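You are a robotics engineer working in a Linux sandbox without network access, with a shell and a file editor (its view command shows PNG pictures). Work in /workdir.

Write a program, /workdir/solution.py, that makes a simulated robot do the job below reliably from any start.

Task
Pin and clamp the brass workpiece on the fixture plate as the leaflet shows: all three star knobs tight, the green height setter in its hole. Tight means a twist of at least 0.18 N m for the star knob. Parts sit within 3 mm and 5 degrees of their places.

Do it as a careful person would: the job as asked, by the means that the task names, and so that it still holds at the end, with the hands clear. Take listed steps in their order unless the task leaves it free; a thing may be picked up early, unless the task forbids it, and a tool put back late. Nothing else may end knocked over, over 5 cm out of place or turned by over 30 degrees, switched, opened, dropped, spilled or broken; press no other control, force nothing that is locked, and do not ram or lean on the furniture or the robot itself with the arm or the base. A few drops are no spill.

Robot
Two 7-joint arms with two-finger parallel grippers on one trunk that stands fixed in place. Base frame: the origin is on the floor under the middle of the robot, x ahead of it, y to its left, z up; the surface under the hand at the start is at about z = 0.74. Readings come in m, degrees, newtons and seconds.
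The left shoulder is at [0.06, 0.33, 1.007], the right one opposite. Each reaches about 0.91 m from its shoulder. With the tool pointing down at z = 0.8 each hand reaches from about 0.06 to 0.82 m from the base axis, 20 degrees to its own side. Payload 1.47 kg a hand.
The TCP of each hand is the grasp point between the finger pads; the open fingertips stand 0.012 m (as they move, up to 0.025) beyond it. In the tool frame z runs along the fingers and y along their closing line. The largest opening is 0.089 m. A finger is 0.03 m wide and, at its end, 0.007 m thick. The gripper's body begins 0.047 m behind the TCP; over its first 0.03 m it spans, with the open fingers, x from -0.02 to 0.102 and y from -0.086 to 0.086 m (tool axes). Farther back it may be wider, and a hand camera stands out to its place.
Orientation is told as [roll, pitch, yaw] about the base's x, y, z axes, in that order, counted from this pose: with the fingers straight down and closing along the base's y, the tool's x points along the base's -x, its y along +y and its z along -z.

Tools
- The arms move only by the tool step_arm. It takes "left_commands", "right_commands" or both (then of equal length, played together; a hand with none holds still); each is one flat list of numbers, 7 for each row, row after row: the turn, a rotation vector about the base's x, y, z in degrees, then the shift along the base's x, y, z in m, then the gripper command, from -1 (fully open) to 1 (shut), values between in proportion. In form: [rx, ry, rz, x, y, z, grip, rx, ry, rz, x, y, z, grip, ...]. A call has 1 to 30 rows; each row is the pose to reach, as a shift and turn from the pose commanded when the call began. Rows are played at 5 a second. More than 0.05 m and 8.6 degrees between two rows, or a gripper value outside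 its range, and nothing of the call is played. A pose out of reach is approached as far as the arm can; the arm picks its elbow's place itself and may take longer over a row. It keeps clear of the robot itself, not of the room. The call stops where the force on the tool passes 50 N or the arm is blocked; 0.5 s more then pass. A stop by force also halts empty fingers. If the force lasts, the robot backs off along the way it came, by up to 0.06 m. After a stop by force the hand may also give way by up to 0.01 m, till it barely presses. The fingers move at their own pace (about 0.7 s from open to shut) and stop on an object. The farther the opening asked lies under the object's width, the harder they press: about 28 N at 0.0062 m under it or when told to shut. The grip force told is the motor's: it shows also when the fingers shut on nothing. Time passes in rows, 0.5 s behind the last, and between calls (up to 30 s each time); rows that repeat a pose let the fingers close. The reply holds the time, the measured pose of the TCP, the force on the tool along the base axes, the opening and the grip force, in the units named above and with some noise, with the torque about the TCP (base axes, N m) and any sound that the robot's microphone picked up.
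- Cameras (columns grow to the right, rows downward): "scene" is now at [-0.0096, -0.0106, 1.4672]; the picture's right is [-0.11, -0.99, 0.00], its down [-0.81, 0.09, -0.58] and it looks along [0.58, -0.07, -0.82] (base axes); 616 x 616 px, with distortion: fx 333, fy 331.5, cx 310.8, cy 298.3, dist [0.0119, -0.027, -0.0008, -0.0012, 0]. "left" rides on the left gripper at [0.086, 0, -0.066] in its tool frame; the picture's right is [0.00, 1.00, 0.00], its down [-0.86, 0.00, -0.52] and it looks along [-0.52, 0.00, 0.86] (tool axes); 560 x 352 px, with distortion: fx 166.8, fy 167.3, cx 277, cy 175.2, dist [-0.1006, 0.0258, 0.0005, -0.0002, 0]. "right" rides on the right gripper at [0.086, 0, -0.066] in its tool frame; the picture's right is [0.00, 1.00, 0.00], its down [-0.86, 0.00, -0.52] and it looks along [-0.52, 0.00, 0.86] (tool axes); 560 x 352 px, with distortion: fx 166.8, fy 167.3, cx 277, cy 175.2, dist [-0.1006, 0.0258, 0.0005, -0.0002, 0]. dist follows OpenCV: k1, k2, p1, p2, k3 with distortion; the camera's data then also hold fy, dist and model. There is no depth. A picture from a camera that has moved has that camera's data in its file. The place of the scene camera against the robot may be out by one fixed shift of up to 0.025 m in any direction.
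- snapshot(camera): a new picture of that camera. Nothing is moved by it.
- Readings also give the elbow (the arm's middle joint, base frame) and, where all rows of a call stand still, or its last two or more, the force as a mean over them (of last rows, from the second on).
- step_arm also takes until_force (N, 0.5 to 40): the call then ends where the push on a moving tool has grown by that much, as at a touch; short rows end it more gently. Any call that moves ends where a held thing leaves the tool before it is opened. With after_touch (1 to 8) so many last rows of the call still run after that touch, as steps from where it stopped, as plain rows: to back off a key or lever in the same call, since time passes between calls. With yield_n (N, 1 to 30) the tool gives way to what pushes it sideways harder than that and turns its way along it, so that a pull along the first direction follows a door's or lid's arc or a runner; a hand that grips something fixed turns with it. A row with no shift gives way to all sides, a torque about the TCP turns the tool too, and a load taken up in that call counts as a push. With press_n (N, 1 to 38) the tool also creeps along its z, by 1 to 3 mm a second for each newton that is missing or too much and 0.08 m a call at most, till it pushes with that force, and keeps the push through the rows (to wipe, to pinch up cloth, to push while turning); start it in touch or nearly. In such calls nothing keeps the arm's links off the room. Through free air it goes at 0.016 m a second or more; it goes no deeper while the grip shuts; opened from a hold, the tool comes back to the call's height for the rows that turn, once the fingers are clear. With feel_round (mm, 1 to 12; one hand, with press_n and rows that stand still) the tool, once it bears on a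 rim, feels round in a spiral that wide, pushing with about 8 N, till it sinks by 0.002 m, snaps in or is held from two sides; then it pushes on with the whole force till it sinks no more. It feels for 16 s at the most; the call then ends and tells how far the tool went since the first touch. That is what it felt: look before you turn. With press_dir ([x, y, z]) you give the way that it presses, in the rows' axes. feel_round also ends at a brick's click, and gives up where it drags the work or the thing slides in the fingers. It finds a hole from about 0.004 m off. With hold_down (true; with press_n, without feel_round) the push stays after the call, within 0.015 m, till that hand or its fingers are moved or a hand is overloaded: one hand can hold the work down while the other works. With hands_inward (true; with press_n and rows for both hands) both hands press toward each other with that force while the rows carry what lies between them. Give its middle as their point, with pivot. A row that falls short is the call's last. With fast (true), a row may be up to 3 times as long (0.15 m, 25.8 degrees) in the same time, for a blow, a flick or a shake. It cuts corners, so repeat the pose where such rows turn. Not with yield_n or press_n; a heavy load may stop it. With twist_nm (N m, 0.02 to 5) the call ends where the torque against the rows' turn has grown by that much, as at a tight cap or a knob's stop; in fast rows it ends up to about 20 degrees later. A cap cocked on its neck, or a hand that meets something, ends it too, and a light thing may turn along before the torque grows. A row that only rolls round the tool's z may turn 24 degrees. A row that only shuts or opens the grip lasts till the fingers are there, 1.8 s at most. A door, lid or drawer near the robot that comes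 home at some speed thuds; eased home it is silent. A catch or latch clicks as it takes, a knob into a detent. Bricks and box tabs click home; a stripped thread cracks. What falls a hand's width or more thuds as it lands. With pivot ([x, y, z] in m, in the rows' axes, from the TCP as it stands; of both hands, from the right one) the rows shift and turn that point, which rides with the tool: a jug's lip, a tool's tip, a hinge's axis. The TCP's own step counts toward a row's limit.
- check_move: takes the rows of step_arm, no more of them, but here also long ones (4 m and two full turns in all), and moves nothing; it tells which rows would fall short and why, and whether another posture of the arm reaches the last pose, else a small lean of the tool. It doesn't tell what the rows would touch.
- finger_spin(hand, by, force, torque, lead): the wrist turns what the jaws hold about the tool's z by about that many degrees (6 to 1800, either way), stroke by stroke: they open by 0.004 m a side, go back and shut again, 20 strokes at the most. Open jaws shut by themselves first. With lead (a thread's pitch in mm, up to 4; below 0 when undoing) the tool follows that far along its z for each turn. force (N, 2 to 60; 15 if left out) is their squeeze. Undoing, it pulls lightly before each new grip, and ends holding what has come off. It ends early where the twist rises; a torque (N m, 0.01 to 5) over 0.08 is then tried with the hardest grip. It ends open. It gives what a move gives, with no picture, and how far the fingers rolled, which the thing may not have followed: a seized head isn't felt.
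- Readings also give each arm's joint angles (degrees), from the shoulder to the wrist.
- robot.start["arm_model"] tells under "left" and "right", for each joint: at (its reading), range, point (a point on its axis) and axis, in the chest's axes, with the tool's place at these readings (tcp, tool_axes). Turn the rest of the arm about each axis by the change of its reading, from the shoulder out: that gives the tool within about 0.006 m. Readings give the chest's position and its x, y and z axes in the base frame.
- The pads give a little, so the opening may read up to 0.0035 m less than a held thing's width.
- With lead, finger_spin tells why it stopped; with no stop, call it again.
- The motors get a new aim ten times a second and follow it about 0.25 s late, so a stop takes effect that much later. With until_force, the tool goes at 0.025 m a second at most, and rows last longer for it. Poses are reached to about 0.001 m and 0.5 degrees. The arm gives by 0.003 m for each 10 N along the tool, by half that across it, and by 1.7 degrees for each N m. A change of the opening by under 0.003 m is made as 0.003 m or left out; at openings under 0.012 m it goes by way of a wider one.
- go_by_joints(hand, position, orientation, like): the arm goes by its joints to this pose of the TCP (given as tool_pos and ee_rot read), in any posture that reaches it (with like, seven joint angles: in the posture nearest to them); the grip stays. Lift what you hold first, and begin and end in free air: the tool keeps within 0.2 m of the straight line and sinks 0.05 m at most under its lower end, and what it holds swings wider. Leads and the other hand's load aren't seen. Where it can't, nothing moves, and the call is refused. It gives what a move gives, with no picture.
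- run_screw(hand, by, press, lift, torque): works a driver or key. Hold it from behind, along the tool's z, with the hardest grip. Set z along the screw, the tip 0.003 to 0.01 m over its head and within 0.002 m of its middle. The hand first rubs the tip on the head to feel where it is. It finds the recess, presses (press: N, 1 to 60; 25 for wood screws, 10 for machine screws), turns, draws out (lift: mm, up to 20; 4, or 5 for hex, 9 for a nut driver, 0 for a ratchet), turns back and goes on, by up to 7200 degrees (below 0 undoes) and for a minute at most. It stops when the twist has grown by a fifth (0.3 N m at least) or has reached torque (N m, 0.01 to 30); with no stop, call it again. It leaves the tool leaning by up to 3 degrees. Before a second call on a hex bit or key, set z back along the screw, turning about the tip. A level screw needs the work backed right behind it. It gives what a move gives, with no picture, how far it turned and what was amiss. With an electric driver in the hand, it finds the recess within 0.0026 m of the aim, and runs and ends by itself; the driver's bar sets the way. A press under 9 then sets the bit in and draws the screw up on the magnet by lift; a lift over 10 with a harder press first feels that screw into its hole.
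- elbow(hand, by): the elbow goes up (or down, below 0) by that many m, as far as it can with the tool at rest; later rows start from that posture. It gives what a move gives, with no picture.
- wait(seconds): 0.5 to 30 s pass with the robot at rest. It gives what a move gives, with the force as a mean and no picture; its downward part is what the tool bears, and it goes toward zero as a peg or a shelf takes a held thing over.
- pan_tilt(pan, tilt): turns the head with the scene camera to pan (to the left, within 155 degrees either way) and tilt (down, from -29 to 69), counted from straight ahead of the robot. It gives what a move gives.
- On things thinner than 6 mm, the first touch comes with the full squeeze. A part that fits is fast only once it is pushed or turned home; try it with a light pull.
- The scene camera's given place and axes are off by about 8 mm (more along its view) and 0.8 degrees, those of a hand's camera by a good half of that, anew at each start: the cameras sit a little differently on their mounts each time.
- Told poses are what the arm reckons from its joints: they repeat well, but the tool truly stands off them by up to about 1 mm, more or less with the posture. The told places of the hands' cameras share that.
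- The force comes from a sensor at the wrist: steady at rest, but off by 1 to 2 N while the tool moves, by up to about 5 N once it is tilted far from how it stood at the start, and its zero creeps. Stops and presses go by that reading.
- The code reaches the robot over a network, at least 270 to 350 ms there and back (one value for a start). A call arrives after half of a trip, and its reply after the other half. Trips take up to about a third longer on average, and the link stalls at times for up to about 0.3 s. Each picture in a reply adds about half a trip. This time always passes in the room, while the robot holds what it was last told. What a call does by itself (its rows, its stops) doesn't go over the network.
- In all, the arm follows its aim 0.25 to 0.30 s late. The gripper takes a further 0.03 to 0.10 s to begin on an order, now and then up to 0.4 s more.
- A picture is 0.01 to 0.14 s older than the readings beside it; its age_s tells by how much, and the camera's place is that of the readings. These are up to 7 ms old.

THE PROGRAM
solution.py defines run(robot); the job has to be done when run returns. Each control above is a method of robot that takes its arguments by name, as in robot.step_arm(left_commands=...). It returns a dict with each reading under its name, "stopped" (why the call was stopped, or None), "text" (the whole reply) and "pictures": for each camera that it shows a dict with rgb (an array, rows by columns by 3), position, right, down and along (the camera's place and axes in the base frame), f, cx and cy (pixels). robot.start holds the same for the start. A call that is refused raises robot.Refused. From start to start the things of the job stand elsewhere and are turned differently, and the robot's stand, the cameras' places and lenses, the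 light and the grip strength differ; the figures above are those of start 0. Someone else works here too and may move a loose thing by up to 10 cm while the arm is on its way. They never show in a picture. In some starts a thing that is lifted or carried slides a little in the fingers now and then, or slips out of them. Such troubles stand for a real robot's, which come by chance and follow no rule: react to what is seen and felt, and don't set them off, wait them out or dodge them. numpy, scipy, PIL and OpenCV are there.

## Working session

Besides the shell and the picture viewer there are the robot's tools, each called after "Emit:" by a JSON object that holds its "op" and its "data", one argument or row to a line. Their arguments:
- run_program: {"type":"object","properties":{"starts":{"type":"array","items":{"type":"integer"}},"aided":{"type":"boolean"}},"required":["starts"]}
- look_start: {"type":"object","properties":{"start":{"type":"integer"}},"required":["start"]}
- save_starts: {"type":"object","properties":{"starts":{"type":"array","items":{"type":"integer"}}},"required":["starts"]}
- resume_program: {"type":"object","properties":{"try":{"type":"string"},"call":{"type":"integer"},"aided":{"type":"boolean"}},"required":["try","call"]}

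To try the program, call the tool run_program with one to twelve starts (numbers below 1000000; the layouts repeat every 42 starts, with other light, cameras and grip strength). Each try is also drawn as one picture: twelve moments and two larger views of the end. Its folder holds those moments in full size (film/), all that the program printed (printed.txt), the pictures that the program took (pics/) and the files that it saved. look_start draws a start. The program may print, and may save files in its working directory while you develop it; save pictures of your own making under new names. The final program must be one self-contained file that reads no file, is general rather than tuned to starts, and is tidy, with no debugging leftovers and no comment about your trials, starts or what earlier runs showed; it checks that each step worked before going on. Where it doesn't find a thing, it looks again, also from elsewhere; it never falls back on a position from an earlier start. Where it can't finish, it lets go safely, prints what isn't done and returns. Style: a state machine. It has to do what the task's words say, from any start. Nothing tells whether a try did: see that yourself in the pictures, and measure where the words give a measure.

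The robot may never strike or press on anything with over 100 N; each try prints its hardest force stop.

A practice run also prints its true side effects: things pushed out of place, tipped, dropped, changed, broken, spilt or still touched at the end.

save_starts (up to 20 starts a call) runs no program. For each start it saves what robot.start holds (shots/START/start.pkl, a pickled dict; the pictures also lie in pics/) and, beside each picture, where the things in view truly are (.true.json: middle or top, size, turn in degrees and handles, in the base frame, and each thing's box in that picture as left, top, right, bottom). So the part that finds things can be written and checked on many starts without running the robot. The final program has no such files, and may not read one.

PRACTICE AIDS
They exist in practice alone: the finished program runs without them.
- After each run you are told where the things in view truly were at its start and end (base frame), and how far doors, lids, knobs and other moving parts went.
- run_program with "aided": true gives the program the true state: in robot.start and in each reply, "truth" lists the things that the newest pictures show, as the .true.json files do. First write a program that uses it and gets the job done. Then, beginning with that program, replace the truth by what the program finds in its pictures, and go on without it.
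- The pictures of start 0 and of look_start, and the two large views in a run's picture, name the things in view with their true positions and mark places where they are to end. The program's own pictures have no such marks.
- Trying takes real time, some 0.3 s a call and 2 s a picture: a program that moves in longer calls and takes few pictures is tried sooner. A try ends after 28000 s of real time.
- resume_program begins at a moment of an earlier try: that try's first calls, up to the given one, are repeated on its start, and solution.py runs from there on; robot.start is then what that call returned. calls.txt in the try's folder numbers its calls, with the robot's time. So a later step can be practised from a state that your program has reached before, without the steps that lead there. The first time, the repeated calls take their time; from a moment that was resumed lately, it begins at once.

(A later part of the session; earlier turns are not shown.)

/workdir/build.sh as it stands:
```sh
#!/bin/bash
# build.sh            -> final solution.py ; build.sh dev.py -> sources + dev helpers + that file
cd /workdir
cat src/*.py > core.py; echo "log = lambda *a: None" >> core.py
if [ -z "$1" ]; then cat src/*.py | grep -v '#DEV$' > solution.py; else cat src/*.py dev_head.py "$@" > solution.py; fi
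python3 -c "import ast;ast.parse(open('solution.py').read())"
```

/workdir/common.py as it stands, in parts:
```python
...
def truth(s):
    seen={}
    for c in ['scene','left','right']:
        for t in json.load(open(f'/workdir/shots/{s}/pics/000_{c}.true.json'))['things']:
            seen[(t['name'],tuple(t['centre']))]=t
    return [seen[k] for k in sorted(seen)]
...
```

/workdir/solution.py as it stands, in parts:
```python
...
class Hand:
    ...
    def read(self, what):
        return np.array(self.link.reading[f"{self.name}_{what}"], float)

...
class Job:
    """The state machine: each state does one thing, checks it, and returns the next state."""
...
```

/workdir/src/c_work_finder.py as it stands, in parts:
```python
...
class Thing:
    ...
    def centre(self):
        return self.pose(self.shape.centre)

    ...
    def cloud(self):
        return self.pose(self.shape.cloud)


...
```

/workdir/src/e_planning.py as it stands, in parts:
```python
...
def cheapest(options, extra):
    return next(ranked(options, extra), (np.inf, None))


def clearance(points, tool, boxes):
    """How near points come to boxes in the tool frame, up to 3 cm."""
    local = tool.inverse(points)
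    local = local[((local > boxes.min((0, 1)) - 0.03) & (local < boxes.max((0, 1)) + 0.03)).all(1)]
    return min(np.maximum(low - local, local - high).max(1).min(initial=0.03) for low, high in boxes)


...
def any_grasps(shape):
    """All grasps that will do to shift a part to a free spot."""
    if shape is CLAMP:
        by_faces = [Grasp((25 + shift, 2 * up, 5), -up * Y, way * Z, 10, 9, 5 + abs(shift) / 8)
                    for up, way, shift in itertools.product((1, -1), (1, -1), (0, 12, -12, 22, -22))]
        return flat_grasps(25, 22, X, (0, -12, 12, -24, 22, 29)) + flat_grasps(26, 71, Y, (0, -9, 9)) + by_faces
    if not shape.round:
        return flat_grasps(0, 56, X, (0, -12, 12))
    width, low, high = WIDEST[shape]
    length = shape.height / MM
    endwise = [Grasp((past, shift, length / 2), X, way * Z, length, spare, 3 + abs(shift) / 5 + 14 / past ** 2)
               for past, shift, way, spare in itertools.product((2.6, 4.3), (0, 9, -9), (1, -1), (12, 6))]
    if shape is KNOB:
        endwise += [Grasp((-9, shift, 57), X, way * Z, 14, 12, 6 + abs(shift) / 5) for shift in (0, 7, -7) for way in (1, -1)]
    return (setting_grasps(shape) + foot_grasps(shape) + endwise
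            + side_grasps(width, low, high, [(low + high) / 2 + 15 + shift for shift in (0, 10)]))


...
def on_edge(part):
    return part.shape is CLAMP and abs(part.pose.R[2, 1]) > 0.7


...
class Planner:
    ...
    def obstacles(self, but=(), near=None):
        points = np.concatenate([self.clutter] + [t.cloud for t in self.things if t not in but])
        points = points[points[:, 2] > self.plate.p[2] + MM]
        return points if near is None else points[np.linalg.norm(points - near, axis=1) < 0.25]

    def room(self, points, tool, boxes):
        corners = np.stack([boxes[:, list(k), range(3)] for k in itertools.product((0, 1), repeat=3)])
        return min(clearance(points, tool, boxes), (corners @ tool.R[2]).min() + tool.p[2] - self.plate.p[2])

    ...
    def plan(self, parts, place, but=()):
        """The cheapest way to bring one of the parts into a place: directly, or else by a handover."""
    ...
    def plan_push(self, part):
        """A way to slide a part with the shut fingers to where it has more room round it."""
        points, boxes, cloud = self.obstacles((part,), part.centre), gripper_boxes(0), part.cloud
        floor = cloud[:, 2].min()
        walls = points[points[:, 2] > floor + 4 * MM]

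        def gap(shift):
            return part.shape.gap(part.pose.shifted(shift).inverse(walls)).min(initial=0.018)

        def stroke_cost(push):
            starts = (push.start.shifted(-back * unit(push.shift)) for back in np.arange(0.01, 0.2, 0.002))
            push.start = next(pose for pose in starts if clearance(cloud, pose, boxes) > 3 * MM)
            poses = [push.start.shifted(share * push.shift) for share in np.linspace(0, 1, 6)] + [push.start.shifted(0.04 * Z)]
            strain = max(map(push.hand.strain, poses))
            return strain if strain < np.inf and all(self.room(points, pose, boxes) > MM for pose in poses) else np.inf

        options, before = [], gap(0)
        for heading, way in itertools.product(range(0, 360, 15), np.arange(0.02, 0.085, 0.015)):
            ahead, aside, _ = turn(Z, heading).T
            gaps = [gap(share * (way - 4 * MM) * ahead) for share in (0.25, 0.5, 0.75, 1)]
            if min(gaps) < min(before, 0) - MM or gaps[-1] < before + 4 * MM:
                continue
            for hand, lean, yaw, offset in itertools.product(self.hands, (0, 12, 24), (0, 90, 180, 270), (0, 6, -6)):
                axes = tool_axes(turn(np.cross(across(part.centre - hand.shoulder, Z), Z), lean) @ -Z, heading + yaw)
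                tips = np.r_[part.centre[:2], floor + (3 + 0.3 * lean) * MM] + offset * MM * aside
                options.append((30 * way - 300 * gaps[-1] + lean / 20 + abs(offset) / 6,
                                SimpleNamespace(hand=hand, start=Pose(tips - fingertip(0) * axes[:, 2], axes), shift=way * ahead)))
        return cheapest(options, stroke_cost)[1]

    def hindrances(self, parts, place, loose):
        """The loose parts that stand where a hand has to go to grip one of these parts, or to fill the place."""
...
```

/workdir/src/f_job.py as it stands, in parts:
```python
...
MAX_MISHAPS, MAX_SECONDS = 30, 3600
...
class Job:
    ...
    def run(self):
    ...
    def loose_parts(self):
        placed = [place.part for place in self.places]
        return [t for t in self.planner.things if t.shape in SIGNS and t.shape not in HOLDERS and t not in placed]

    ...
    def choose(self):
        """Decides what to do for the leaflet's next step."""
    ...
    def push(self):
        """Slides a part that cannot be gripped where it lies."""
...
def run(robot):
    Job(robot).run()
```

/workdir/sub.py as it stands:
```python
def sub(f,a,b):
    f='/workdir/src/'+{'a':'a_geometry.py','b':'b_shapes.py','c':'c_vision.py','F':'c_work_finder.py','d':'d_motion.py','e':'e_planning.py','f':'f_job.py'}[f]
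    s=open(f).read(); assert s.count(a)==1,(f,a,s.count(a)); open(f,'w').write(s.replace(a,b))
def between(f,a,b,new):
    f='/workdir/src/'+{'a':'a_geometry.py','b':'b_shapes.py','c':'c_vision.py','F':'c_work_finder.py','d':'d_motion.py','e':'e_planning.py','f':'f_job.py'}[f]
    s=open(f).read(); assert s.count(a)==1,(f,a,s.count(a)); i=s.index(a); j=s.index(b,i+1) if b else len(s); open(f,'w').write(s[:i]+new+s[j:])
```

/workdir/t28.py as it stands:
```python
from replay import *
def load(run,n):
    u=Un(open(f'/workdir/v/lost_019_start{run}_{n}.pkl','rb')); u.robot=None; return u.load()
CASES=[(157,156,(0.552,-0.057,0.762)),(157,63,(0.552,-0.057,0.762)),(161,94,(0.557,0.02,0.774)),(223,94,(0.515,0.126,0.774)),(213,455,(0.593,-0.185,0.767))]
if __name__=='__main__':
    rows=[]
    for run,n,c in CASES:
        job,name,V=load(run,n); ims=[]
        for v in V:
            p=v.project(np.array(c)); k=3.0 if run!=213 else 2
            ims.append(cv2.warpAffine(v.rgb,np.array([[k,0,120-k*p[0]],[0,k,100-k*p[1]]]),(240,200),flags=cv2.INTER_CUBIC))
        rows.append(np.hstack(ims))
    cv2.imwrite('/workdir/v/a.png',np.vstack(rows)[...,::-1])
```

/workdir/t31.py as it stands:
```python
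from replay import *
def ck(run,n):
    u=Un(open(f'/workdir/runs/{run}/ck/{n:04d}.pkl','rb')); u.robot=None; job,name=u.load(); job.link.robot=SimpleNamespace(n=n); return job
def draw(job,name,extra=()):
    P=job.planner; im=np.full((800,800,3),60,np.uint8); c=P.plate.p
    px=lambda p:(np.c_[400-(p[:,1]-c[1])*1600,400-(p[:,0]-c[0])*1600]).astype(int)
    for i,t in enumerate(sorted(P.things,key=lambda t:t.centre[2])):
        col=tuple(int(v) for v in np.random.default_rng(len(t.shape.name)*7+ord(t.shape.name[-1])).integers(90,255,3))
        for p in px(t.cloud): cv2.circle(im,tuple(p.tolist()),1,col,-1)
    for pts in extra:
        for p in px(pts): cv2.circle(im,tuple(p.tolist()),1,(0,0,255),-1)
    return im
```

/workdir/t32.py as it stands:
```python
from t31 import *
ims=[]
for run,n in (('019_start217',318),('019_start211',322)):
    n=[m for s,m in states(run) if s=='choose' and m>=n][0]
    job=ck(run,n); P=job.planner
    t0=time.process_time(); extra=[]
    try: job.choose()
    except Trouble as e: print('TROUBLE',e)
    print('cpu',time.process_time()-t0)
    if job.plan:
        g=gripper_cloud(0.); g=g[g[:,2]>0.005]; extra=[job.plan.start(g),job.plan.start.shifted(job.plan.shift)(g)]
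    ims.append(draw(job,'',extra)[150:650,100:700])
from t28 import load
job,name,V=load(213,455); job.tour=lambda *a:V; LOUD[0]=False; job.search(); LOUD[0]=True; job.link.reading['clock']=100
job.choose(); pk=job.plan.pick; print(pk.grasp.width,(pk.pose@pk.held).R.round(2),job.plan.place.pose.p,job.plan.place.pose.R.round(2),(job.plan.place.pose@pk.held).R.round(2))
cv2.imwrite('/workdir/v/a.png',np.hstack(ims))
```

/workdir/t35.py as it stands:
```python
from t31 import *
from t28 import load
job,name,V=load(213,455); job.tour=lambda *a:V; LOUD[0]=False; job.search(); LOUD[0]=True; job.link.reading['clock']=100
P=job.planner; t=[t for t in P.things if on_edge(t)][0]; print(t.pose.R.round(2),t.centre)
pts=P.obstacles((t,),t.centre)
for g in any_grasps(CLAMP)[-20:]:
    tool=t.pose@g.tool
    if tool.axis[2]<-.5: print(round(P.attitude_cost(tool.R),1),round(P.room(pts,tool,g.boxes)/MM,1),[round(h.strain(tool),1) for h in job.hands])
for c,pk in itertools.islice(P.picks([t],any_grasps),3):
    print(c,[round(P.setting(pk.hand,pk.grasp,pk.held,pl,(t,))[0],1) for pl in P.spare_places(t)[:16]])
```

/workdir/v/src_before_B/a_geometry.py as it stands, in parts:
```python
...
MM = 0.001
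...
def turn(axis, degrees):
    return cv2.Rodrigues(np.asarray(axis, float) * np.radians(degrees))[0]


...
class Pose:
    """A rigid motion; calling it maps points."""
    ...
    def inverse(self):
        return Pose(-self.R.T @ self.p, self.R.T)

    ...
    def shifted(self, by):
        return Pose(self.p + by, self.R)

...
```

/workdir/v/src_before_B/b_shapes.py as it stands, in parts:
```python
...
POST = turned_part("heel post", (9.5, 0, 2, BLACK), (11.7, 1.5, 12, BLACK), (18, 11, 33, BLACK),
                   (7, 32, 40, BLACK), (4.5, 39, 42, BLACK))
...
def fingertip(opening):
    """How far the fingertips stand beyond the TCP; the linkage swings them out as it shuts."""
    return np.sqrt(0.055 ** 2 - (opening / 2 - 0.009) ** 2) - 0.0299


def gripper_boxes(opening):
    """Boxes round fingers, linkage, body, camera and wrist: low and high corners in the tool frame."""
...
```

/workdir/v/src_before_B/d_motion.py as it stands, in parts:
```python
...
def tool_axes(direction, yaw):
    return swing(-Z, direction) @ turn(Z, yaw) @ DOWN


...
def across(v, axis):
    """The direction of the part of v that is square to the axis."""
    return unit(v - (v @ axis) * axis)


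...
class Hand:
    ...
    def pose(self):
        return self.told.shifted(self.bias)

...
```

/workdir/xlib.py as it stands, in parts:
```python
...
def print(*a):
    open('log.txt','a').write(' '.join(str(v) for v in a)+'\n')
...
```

```bash
cd /workdir && cat v/o93.txt | grep "offer dowel\|offer strap" | cut -c1-90 | head -40; tail -1 v/o93.txt; grep -h "   thing dowel\|   thing strap" runs/015_start93/log.txt | head -8; python3 - <<'E'
from common import truth
for t in truth(93%42):
    if 'pin' in t['name'] or 'clamp' in t['name']: print(t['name'],t['centre'],t.get('tilt'))
E
```

```text
offer strap clamp [0.7  0.16 0.75] 0 0.0 1.02 0.87 1.024
offer strap clamp [0.7  0.16 0.75] 0 0.0 0.94 0.61 0.368
offer strap clamp [0.7  0.16 0.75] 0 0.0 1.02 0.87 1.020
offer strap clamp [0.7  0.16 0.75] 0 0.0 0.94 0.61 0.372
offer strap clamp [0.71 0.32 0.75] 4 0.6 0.86 0.89 0.922
offer strap clamp [0.71 0.32 0.75] 5 0.9 0.80 0.67 0.387
offer strap clamp [0.71 0.32 0.75] 3 0.4 0.86 0.88 0.925
offer strap clamp [0.71 0.32 0.75] 4 0.8 0.81 0.67 0.403
offer strap clamp [0.43 0.12 0.75] 0 0.0 0.96 0.58 0.336
offer strap clamp [0.43 0.12 0.75] 0 0.0 1.04 0.85 0.961
offer strap clamp [0.43 0.12 0.75] 0 0.0 0.96 0.58 0.332
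offer strap clamp [0.43 0.12 0.75] 0 0.0 1.04 0.85 0.959
offer dowel pin [0.51 0.2  0.76] 0 0.0 0.54 0.71 0.351
015_start93 missing 1   42s
   thing strap clamp [0.7   0.161 0.745] 0
   thing strap clamp [0.428 0.124 0.745] 0
   thing strap clamp [0.709 0.323 0.746] 4
   thing dowel pin [0.515 0.196 0.758] 0
   thing strap clamp [0.709 0.323 0.745] 0
   thing strap clamp [0.701 0.161 0.745] 0
   thing strap clamp [0.428 0.124 0.745] 0
   thing dowel pin [0.514 0.196 0.758] 0
dowel pin [0.514, 0.195, 0.758] 0
dowel pin [0.731, 0.003, 0.758] 0
red strap clamp [0.428, 0.123, 0.745] 0
red strap clamp [0.7, 0.161, 0.745] 0
red strap clamp [0.709, 0.322, 0.745] 0
```

```bash
cd /workdir && python3 - <<'E'
from sub import *
sub('e','''way * Z, 10, 9, 5 + abs(shift) / 8)
                    for up, way, shift in itertools.product((1, -1), (1, -1), (0, 12, -12, 22, -22))]''','''way * Z, 10, spare, 5 + abs(shift) / 8)
                    for up, way, shift, spare in itertools.product((1, -1), (1, -1), (0, 12, -12, 22, -22), (10, 6))]''')
E
cat > t36.py <<'E'
from t31 import *
job=ck('019_start217',318); P=job.planner
part=[t for t in job.loose_parts() if t.shape is POST][0]
points=P.obstacles((part,),part.centre); cloud=part.cloud; floor=cloud[:,2].min(); walls=points[points[:,2]>floor+4*MM]
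print(floor,part.centre,P.plate.p)
gap=lambda s: part.shape.gap(part.pose.shifted(s).inverse(walls)).min(initial=.018)
print(gap(0))
for h in range(0,360,15):
    a=turn(Z,h)@X
    g=[round(gap(w*a)/MM,1) for w in (.005,.01,.02,.03,.045,.06,.075)]
    if min(g)>gap(0)/MM-2.5:
        o=[]
        for yaw in (0,90):
          for off in (0,6,-6,12,-12):
            ax=tool_axes(-Z,h+yaw); s=Pose(np.r_[part.centre[:2],floor+3*MM]+off*MM*np.cross(Z,a)-fingertip(0)*ax[:,2],ax)
            s=next(p for b in np.arange(.01,.2,.002) for p in [s.shifted(-b*a)] if clearance(cloud,p,gripper_boxes(0))>3*MM)
            o.append(round(min(P.room(points,s.shifted(k*a),gripper_boxes(0)) for k in (0,.01,.02,.03,.045))/MM))
        print(h,*g,'|',*o)
E
python3 t36.py
```

```text
0.7526032999642006 [ 0.6352 -0.0181  0.7634] [ 0.6188 -0.0106  0.7397]
0.0017729878500446702
60 3.8 5.7 7.5 4.9 7.0 11.7 18.0 | -5 -5 -5 -5 -5 -5 -5 -5 -5 -5
75 3.2 3.9 6.0 7.9 11.0 13.9 16.8 | -5 -5 -4 -5 -4 -5 -5 -5 -5 -4
90 1.9 2.1 1.6 1.2 1.1 1.0 3.8 | -1 -4 0 -5 -2 -3 -5 0 -5 -3
270 2.3 2.2 2.3 2.3 5.6 8.9 16.0 | -1 0 -4 -2 -4 -3 0 -5 -3 -5
285 2.8 4.2 6.7 9.4 16.3 18.0 18.0 | -5 -5 -5 -3 -5 -5 -4 -5 -3 -5
300 3.8 5.9 4.3 6.6 16.4 18.0 18.0 | -5 -5 -5 -5 -5 -5 -5 -5 -5 -5
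315 4.6 5.9 0.8 0.9 7.6 15.8 18.0 | -5 -5 -5 -5 -5 -5 -5 -5 -5 -5
```

```bash
cd /workdir && python3 - <<'E'
from sub import *
sub('e','''        floor = cloud[:, 2].min()
        walls =''','''        beneath = points[(points[:, 2] < part.centre[2] - 2 * MM) & (part.shape.gap(part.pose.inverse(points)) < 2 * MM)]
        floor = beneath[:, 2].max(initial=cloud[:, 2].min())
        walls =''')
E
sed -i 's/^job.choose(); pk=.*/job.choose(); print(job.plan.__dict__.keys())/' t32.py; python3 t32.py
```

```text
PUSH heel post [ 0.6352 -0.0181  0.7634] right [0.6411 0.0179 0.7831] [-0.   -0.08  0.  ]
cpu 40.143836634
PUSH workpiece [ 0.4639 -0.0583  0.7446] left [ 0.4721 -0.122   0.7721] [-0.0091  0.0338  0.    ]
cpu 62.213911632
PUSH strap clamp [ 0.5935 -0.1851  0.7658] right [ 0.5375 -0.1851  0.783 ] [0.065 0.    0.   ]
dict_keys(['hand', 'start', 'shift'])
```

View /workdir/v/a.png

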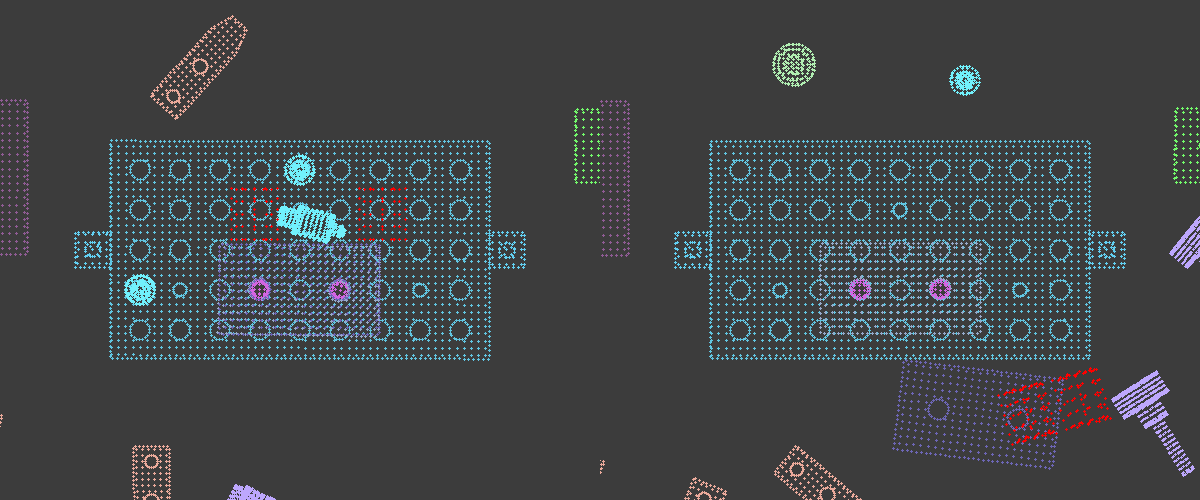

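```bash
cd /workdir && cat > t37.py <<'E'
from t31 import *
import cProfile,pstats
job=ck('019_start211',322)
cProfile.run('job.choose()','/tmp/p')
pstats.Stats('/tmp/p').sort_stats('cumtime').print_stats(14)
E
python3 t37.py | cut -c1-120 | tail -18; python3 t35.py | tail -24
```

```text
   ncalls  tottime  percall  cumtime  percall filename:lineno(function)
        1    0.000    0.000   67.515   67.515 {built-in method builtins.exec}
        1    0.000    0.000   67.515   67.515 <string>:1(<module>)
        1    0.004    0.004   67.515   67.515 <string>:1855(choose)
   1862/5    0.004    0.000   66.467   13.293 {built-in method builtins.next}
        7    0.038    0.005   66.445    9.492 <string>:1214(ranked)
        1    0.046    0.046   63.866   63.866 <string>:1517(plan_push)
        1    0.000    0.000   62.861   62.861 <string>:1227(cheapest)
     1856    0.109    0.000   62.826    0.034 <string>:1527(stroke_cost)
    50045    2.094    0.000   61.975    0.001 <string>:1231(clearance)
    93459    0.242    0.000   57.102    0.001 {built-in method builtins.min}
   852221   13.646    0.000   56.860    0.000 <string>:1235(<genexpr>)
     3712    0.082    0.000   54.679    0.015 <string>:1529(<genexpr>)
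  1965647   44.102    0.000   44.102    0.000 {method 'reduce' of 'numpy.ufunc' objects}
   852222    0.393    0.000   41.578    0.000 {method 'max' of 'numpy.ndarray' objects}


[[ 0.97 -0.06  0.22]
 [ 0.22 -0.01 -0.98]
 [ 0.07  1.    0.  ]] [ 0.5935 -0.1851  0.7658]
```

```bash
cd /workdir && python3 - <<'E'
from sub import *
between('e','''        def stroke_cost(push):''','''    def hindrances(self''','''        def stroke_cost(push):
            poses = [push.start.shifted(share * push.shift) for share in np.linspace(0, 1, 6)] + [push.start.shifted(0.04 * Z)]
            strain = max(map(push.hand.strain, poses))
            clear = strain < np.inf and clearance(cloud, push.start, boxes) > 2 * MM
            return strain if clear and all(self.room(points, pose, boxes) > MM for pose in poses) else np.inf

        options, before = [], gap(0)
        for heading, way in itertools.product(range(0, 360, 15), np.arange(0.02, 0.085, 0.015)):
            ahead, aside, _ = turn(Z, heading).T
            gaps = [gap(share * (way - 5 * MM) * ahead) for share in (0.25, 0.5, 0.75, 1)]
            if min(gaps) < min(before, 0) - MM or gaps[-1] < before + 4 * MM:
                continue
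            for hand, lean, yaw, offset in itertools.product(self.hands, (0, 12, 24), (0, 90, 180, 270), (0, 6, -6)):
                axes = tool_axes(turn(np.cross(across(part.centre - hand.shoulder, Z), Z), lean) @ -Z, heading + yaw)
                tips = np.r_[part.centre[:2], floor + (3 + 0.3 * lean) * MM] + offset * MM * aside
                behind = ((tips - cloud[np.abs((cloud - tips) @ aside) < 0.017]) @ ahead).max() + (0.016 if yaw % 180 else 0.02)
                start = Pose(tips - behind * ahead - fingertip(0) * axes[:, 2], axes)
                options.append((30 * way - 300 * gaps[-1] + lean / 20 + abs(offset) / 6,
                                SimpleNamespace(hand=hand, start=start, shift=way * ahead)))
        return cheapest(options, stroke_cost)[1]

''')
E
cat >> t32.py <<'E'
P=job.planner; t=[t for t in P.things if on_edge(t)][0]; t.pose=t.pose.shifted(np.array([.06,0,0])); t0=time.process_time()
print(job.choose().__name__,time.process_time()-t0); pk=job.plan.pick
print(pk.grasp.width,pk.grasp.opening,(pk.pose@pk.held).R.round(2),job.plan.place.pose.p,job.plan.place.pose.R.round(2),(job.plan.place.pose@pk.held).R.round(2))
E
python3 t32.py
```

```text
PUSH heel post [ 0.6352 -0.0181  0.7634] right [0.6411 0.0193 0.7831] [-0.   -0.08  0.  ]
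cpu 33.495240134
PUSH workpiece [ 0.4639 -0.0583  0.7446] left [ 0.4824 -0.1239  0.7741] [-0.0091  0.0338  0.    ]
cpu 12.951907853999998
PUSH strap clamp [ 0.5935 -0.1851  0.7658] right [ 0.5372 -0.1851  0.783 ] [0.065 0.    0.   ]
dict_keys(['hand', 'start', 'shift'])
PLAN right clamp None 5.5 right [ 0.6535 -0.1851  0.7658] 
fetch 0.14767254000000207
0.01 0.02 [[ 0.97  0.22  0.06]
 [ 0.22 -0.98  0.01]
 [ 0.07  0.   -1.  ]] [0.4573 0.0043 0.7487] [[ 1.    0.    0.  ]
 [ 0.    0.56 -0.83]
 [ 0.    0.83  0.56]] [[ 1.    0.    0.  ]
 [ 0.   -0.83 -0.56]
 [ 0.    0.56 -0.83]]
```

```bash
cd /workdir
./build.sh && sed -n 1,72p solution.py; grep -n "log\b\|log_\|#DEV\|time\.\|traceback" solution.py | grep -v "np.log" ; python3 -m pyflakes solution.py 2>&1 | head; awk 'length>135' solution.py | wc -l; wc solution.py; python3 - <<'E'
import ast,re,collections
src=open('/workdir/solution.py').read(); t=ast.parse(src)
names=[n.name for n in ast.walk(t) if isinstance(n,(ast.FunctionDef,ast.ClassDef))]+[x.id for n in t.body if isinstance(n,ast.Assign) for g in n.targets for x in ast.walk(g) if isinstance(x,ast.Name)]+[a.asname or a.name for n in t.body if isinstance(n,(ast.Import,ast.ImportFrom)) for a in n.names]
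print('once only:',[n for n in set(names) if len(re.findall(r'\b'+n+r'\b',src))<2])
E
```

```text
"""Milling set-up: pin and clamp a brass workpiece on a fixture plate with two arms.

The hand cameras are calibrated on the plate's hole grid. Parts are found by fitting
their shapes to the pictures, stood upright by a handover where they lie, measured in
the fingers over their holes and lowered under force control. Every step is checked.
"""
import collections
import functools
import heapq
import itertools
from types import SimpleNamespace

import cv2
import numpy as np
from scipy.optimize import least_squares
from scipy.spatial import cKDTree
from scipy.spatial.transform import Rotation

cv2.setNumThreads(1)

# ---------------------------------------------------------------- geometry

MM = 0.001
X, Y, Z = np.eye(3)


def unit(v):
    return v / (np.linalg.norm(v, axis=-1, keepdims=True) + 1e-12)


def turn(axis, degrees):
    return cv2.Rodrigues(np.asarray(axis, float) * np.radians(degrees))[0]


def turn_vector(matrix):
    return Rotation.from_matrix(matrix).as_rotvec(degrees=True)


def angle_between(a, b):
    return np.degrees(np.arccos(np.clip(unit(a) @ unit(b), -1, 1)))


def swing(a, b):
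    """The shortest turn that takes direction a to direction b."""
    axis = np.cross(a, b)
    if np.linalg.norm(axis) < 1e-9:
        axis = np.cross(a, X if abs(a[0]) < 0.9 else Y)
    return turn(unit(axis), angle_between(a, b))


def circle(radius, count=24):
    a = np.arange(count) * 2 * np.pi / count
    return radius * np.c_[np.cos(a), np.sin(a)]


def rectangle(length, width):
    return np.array([[1, -1], [1, 1], [-1, 1], [-1, -1]]) * [length / 2, width / 2]


def at_height(points, z):
    return np.c_[points, np.full(len(points), z)]


def lattice(*axes):
    return np.stack(np.meshgrid(*axes, indexing="ij"), -1).reshape(-1, len(axes))


class Pose:
    """A rigid motion; calling it maps points."""

    def __init__(self, p=(0, 0, 0), R=None):
        self.p = np.array(p, float)
296:# log(red / green), log(blue / green) and log brightness, all relative to the bench mat.
python3.13: No module named pyflakes
1
  2151  13341 111504 solution.py
once only: ['__call__', '__matmul__']
```

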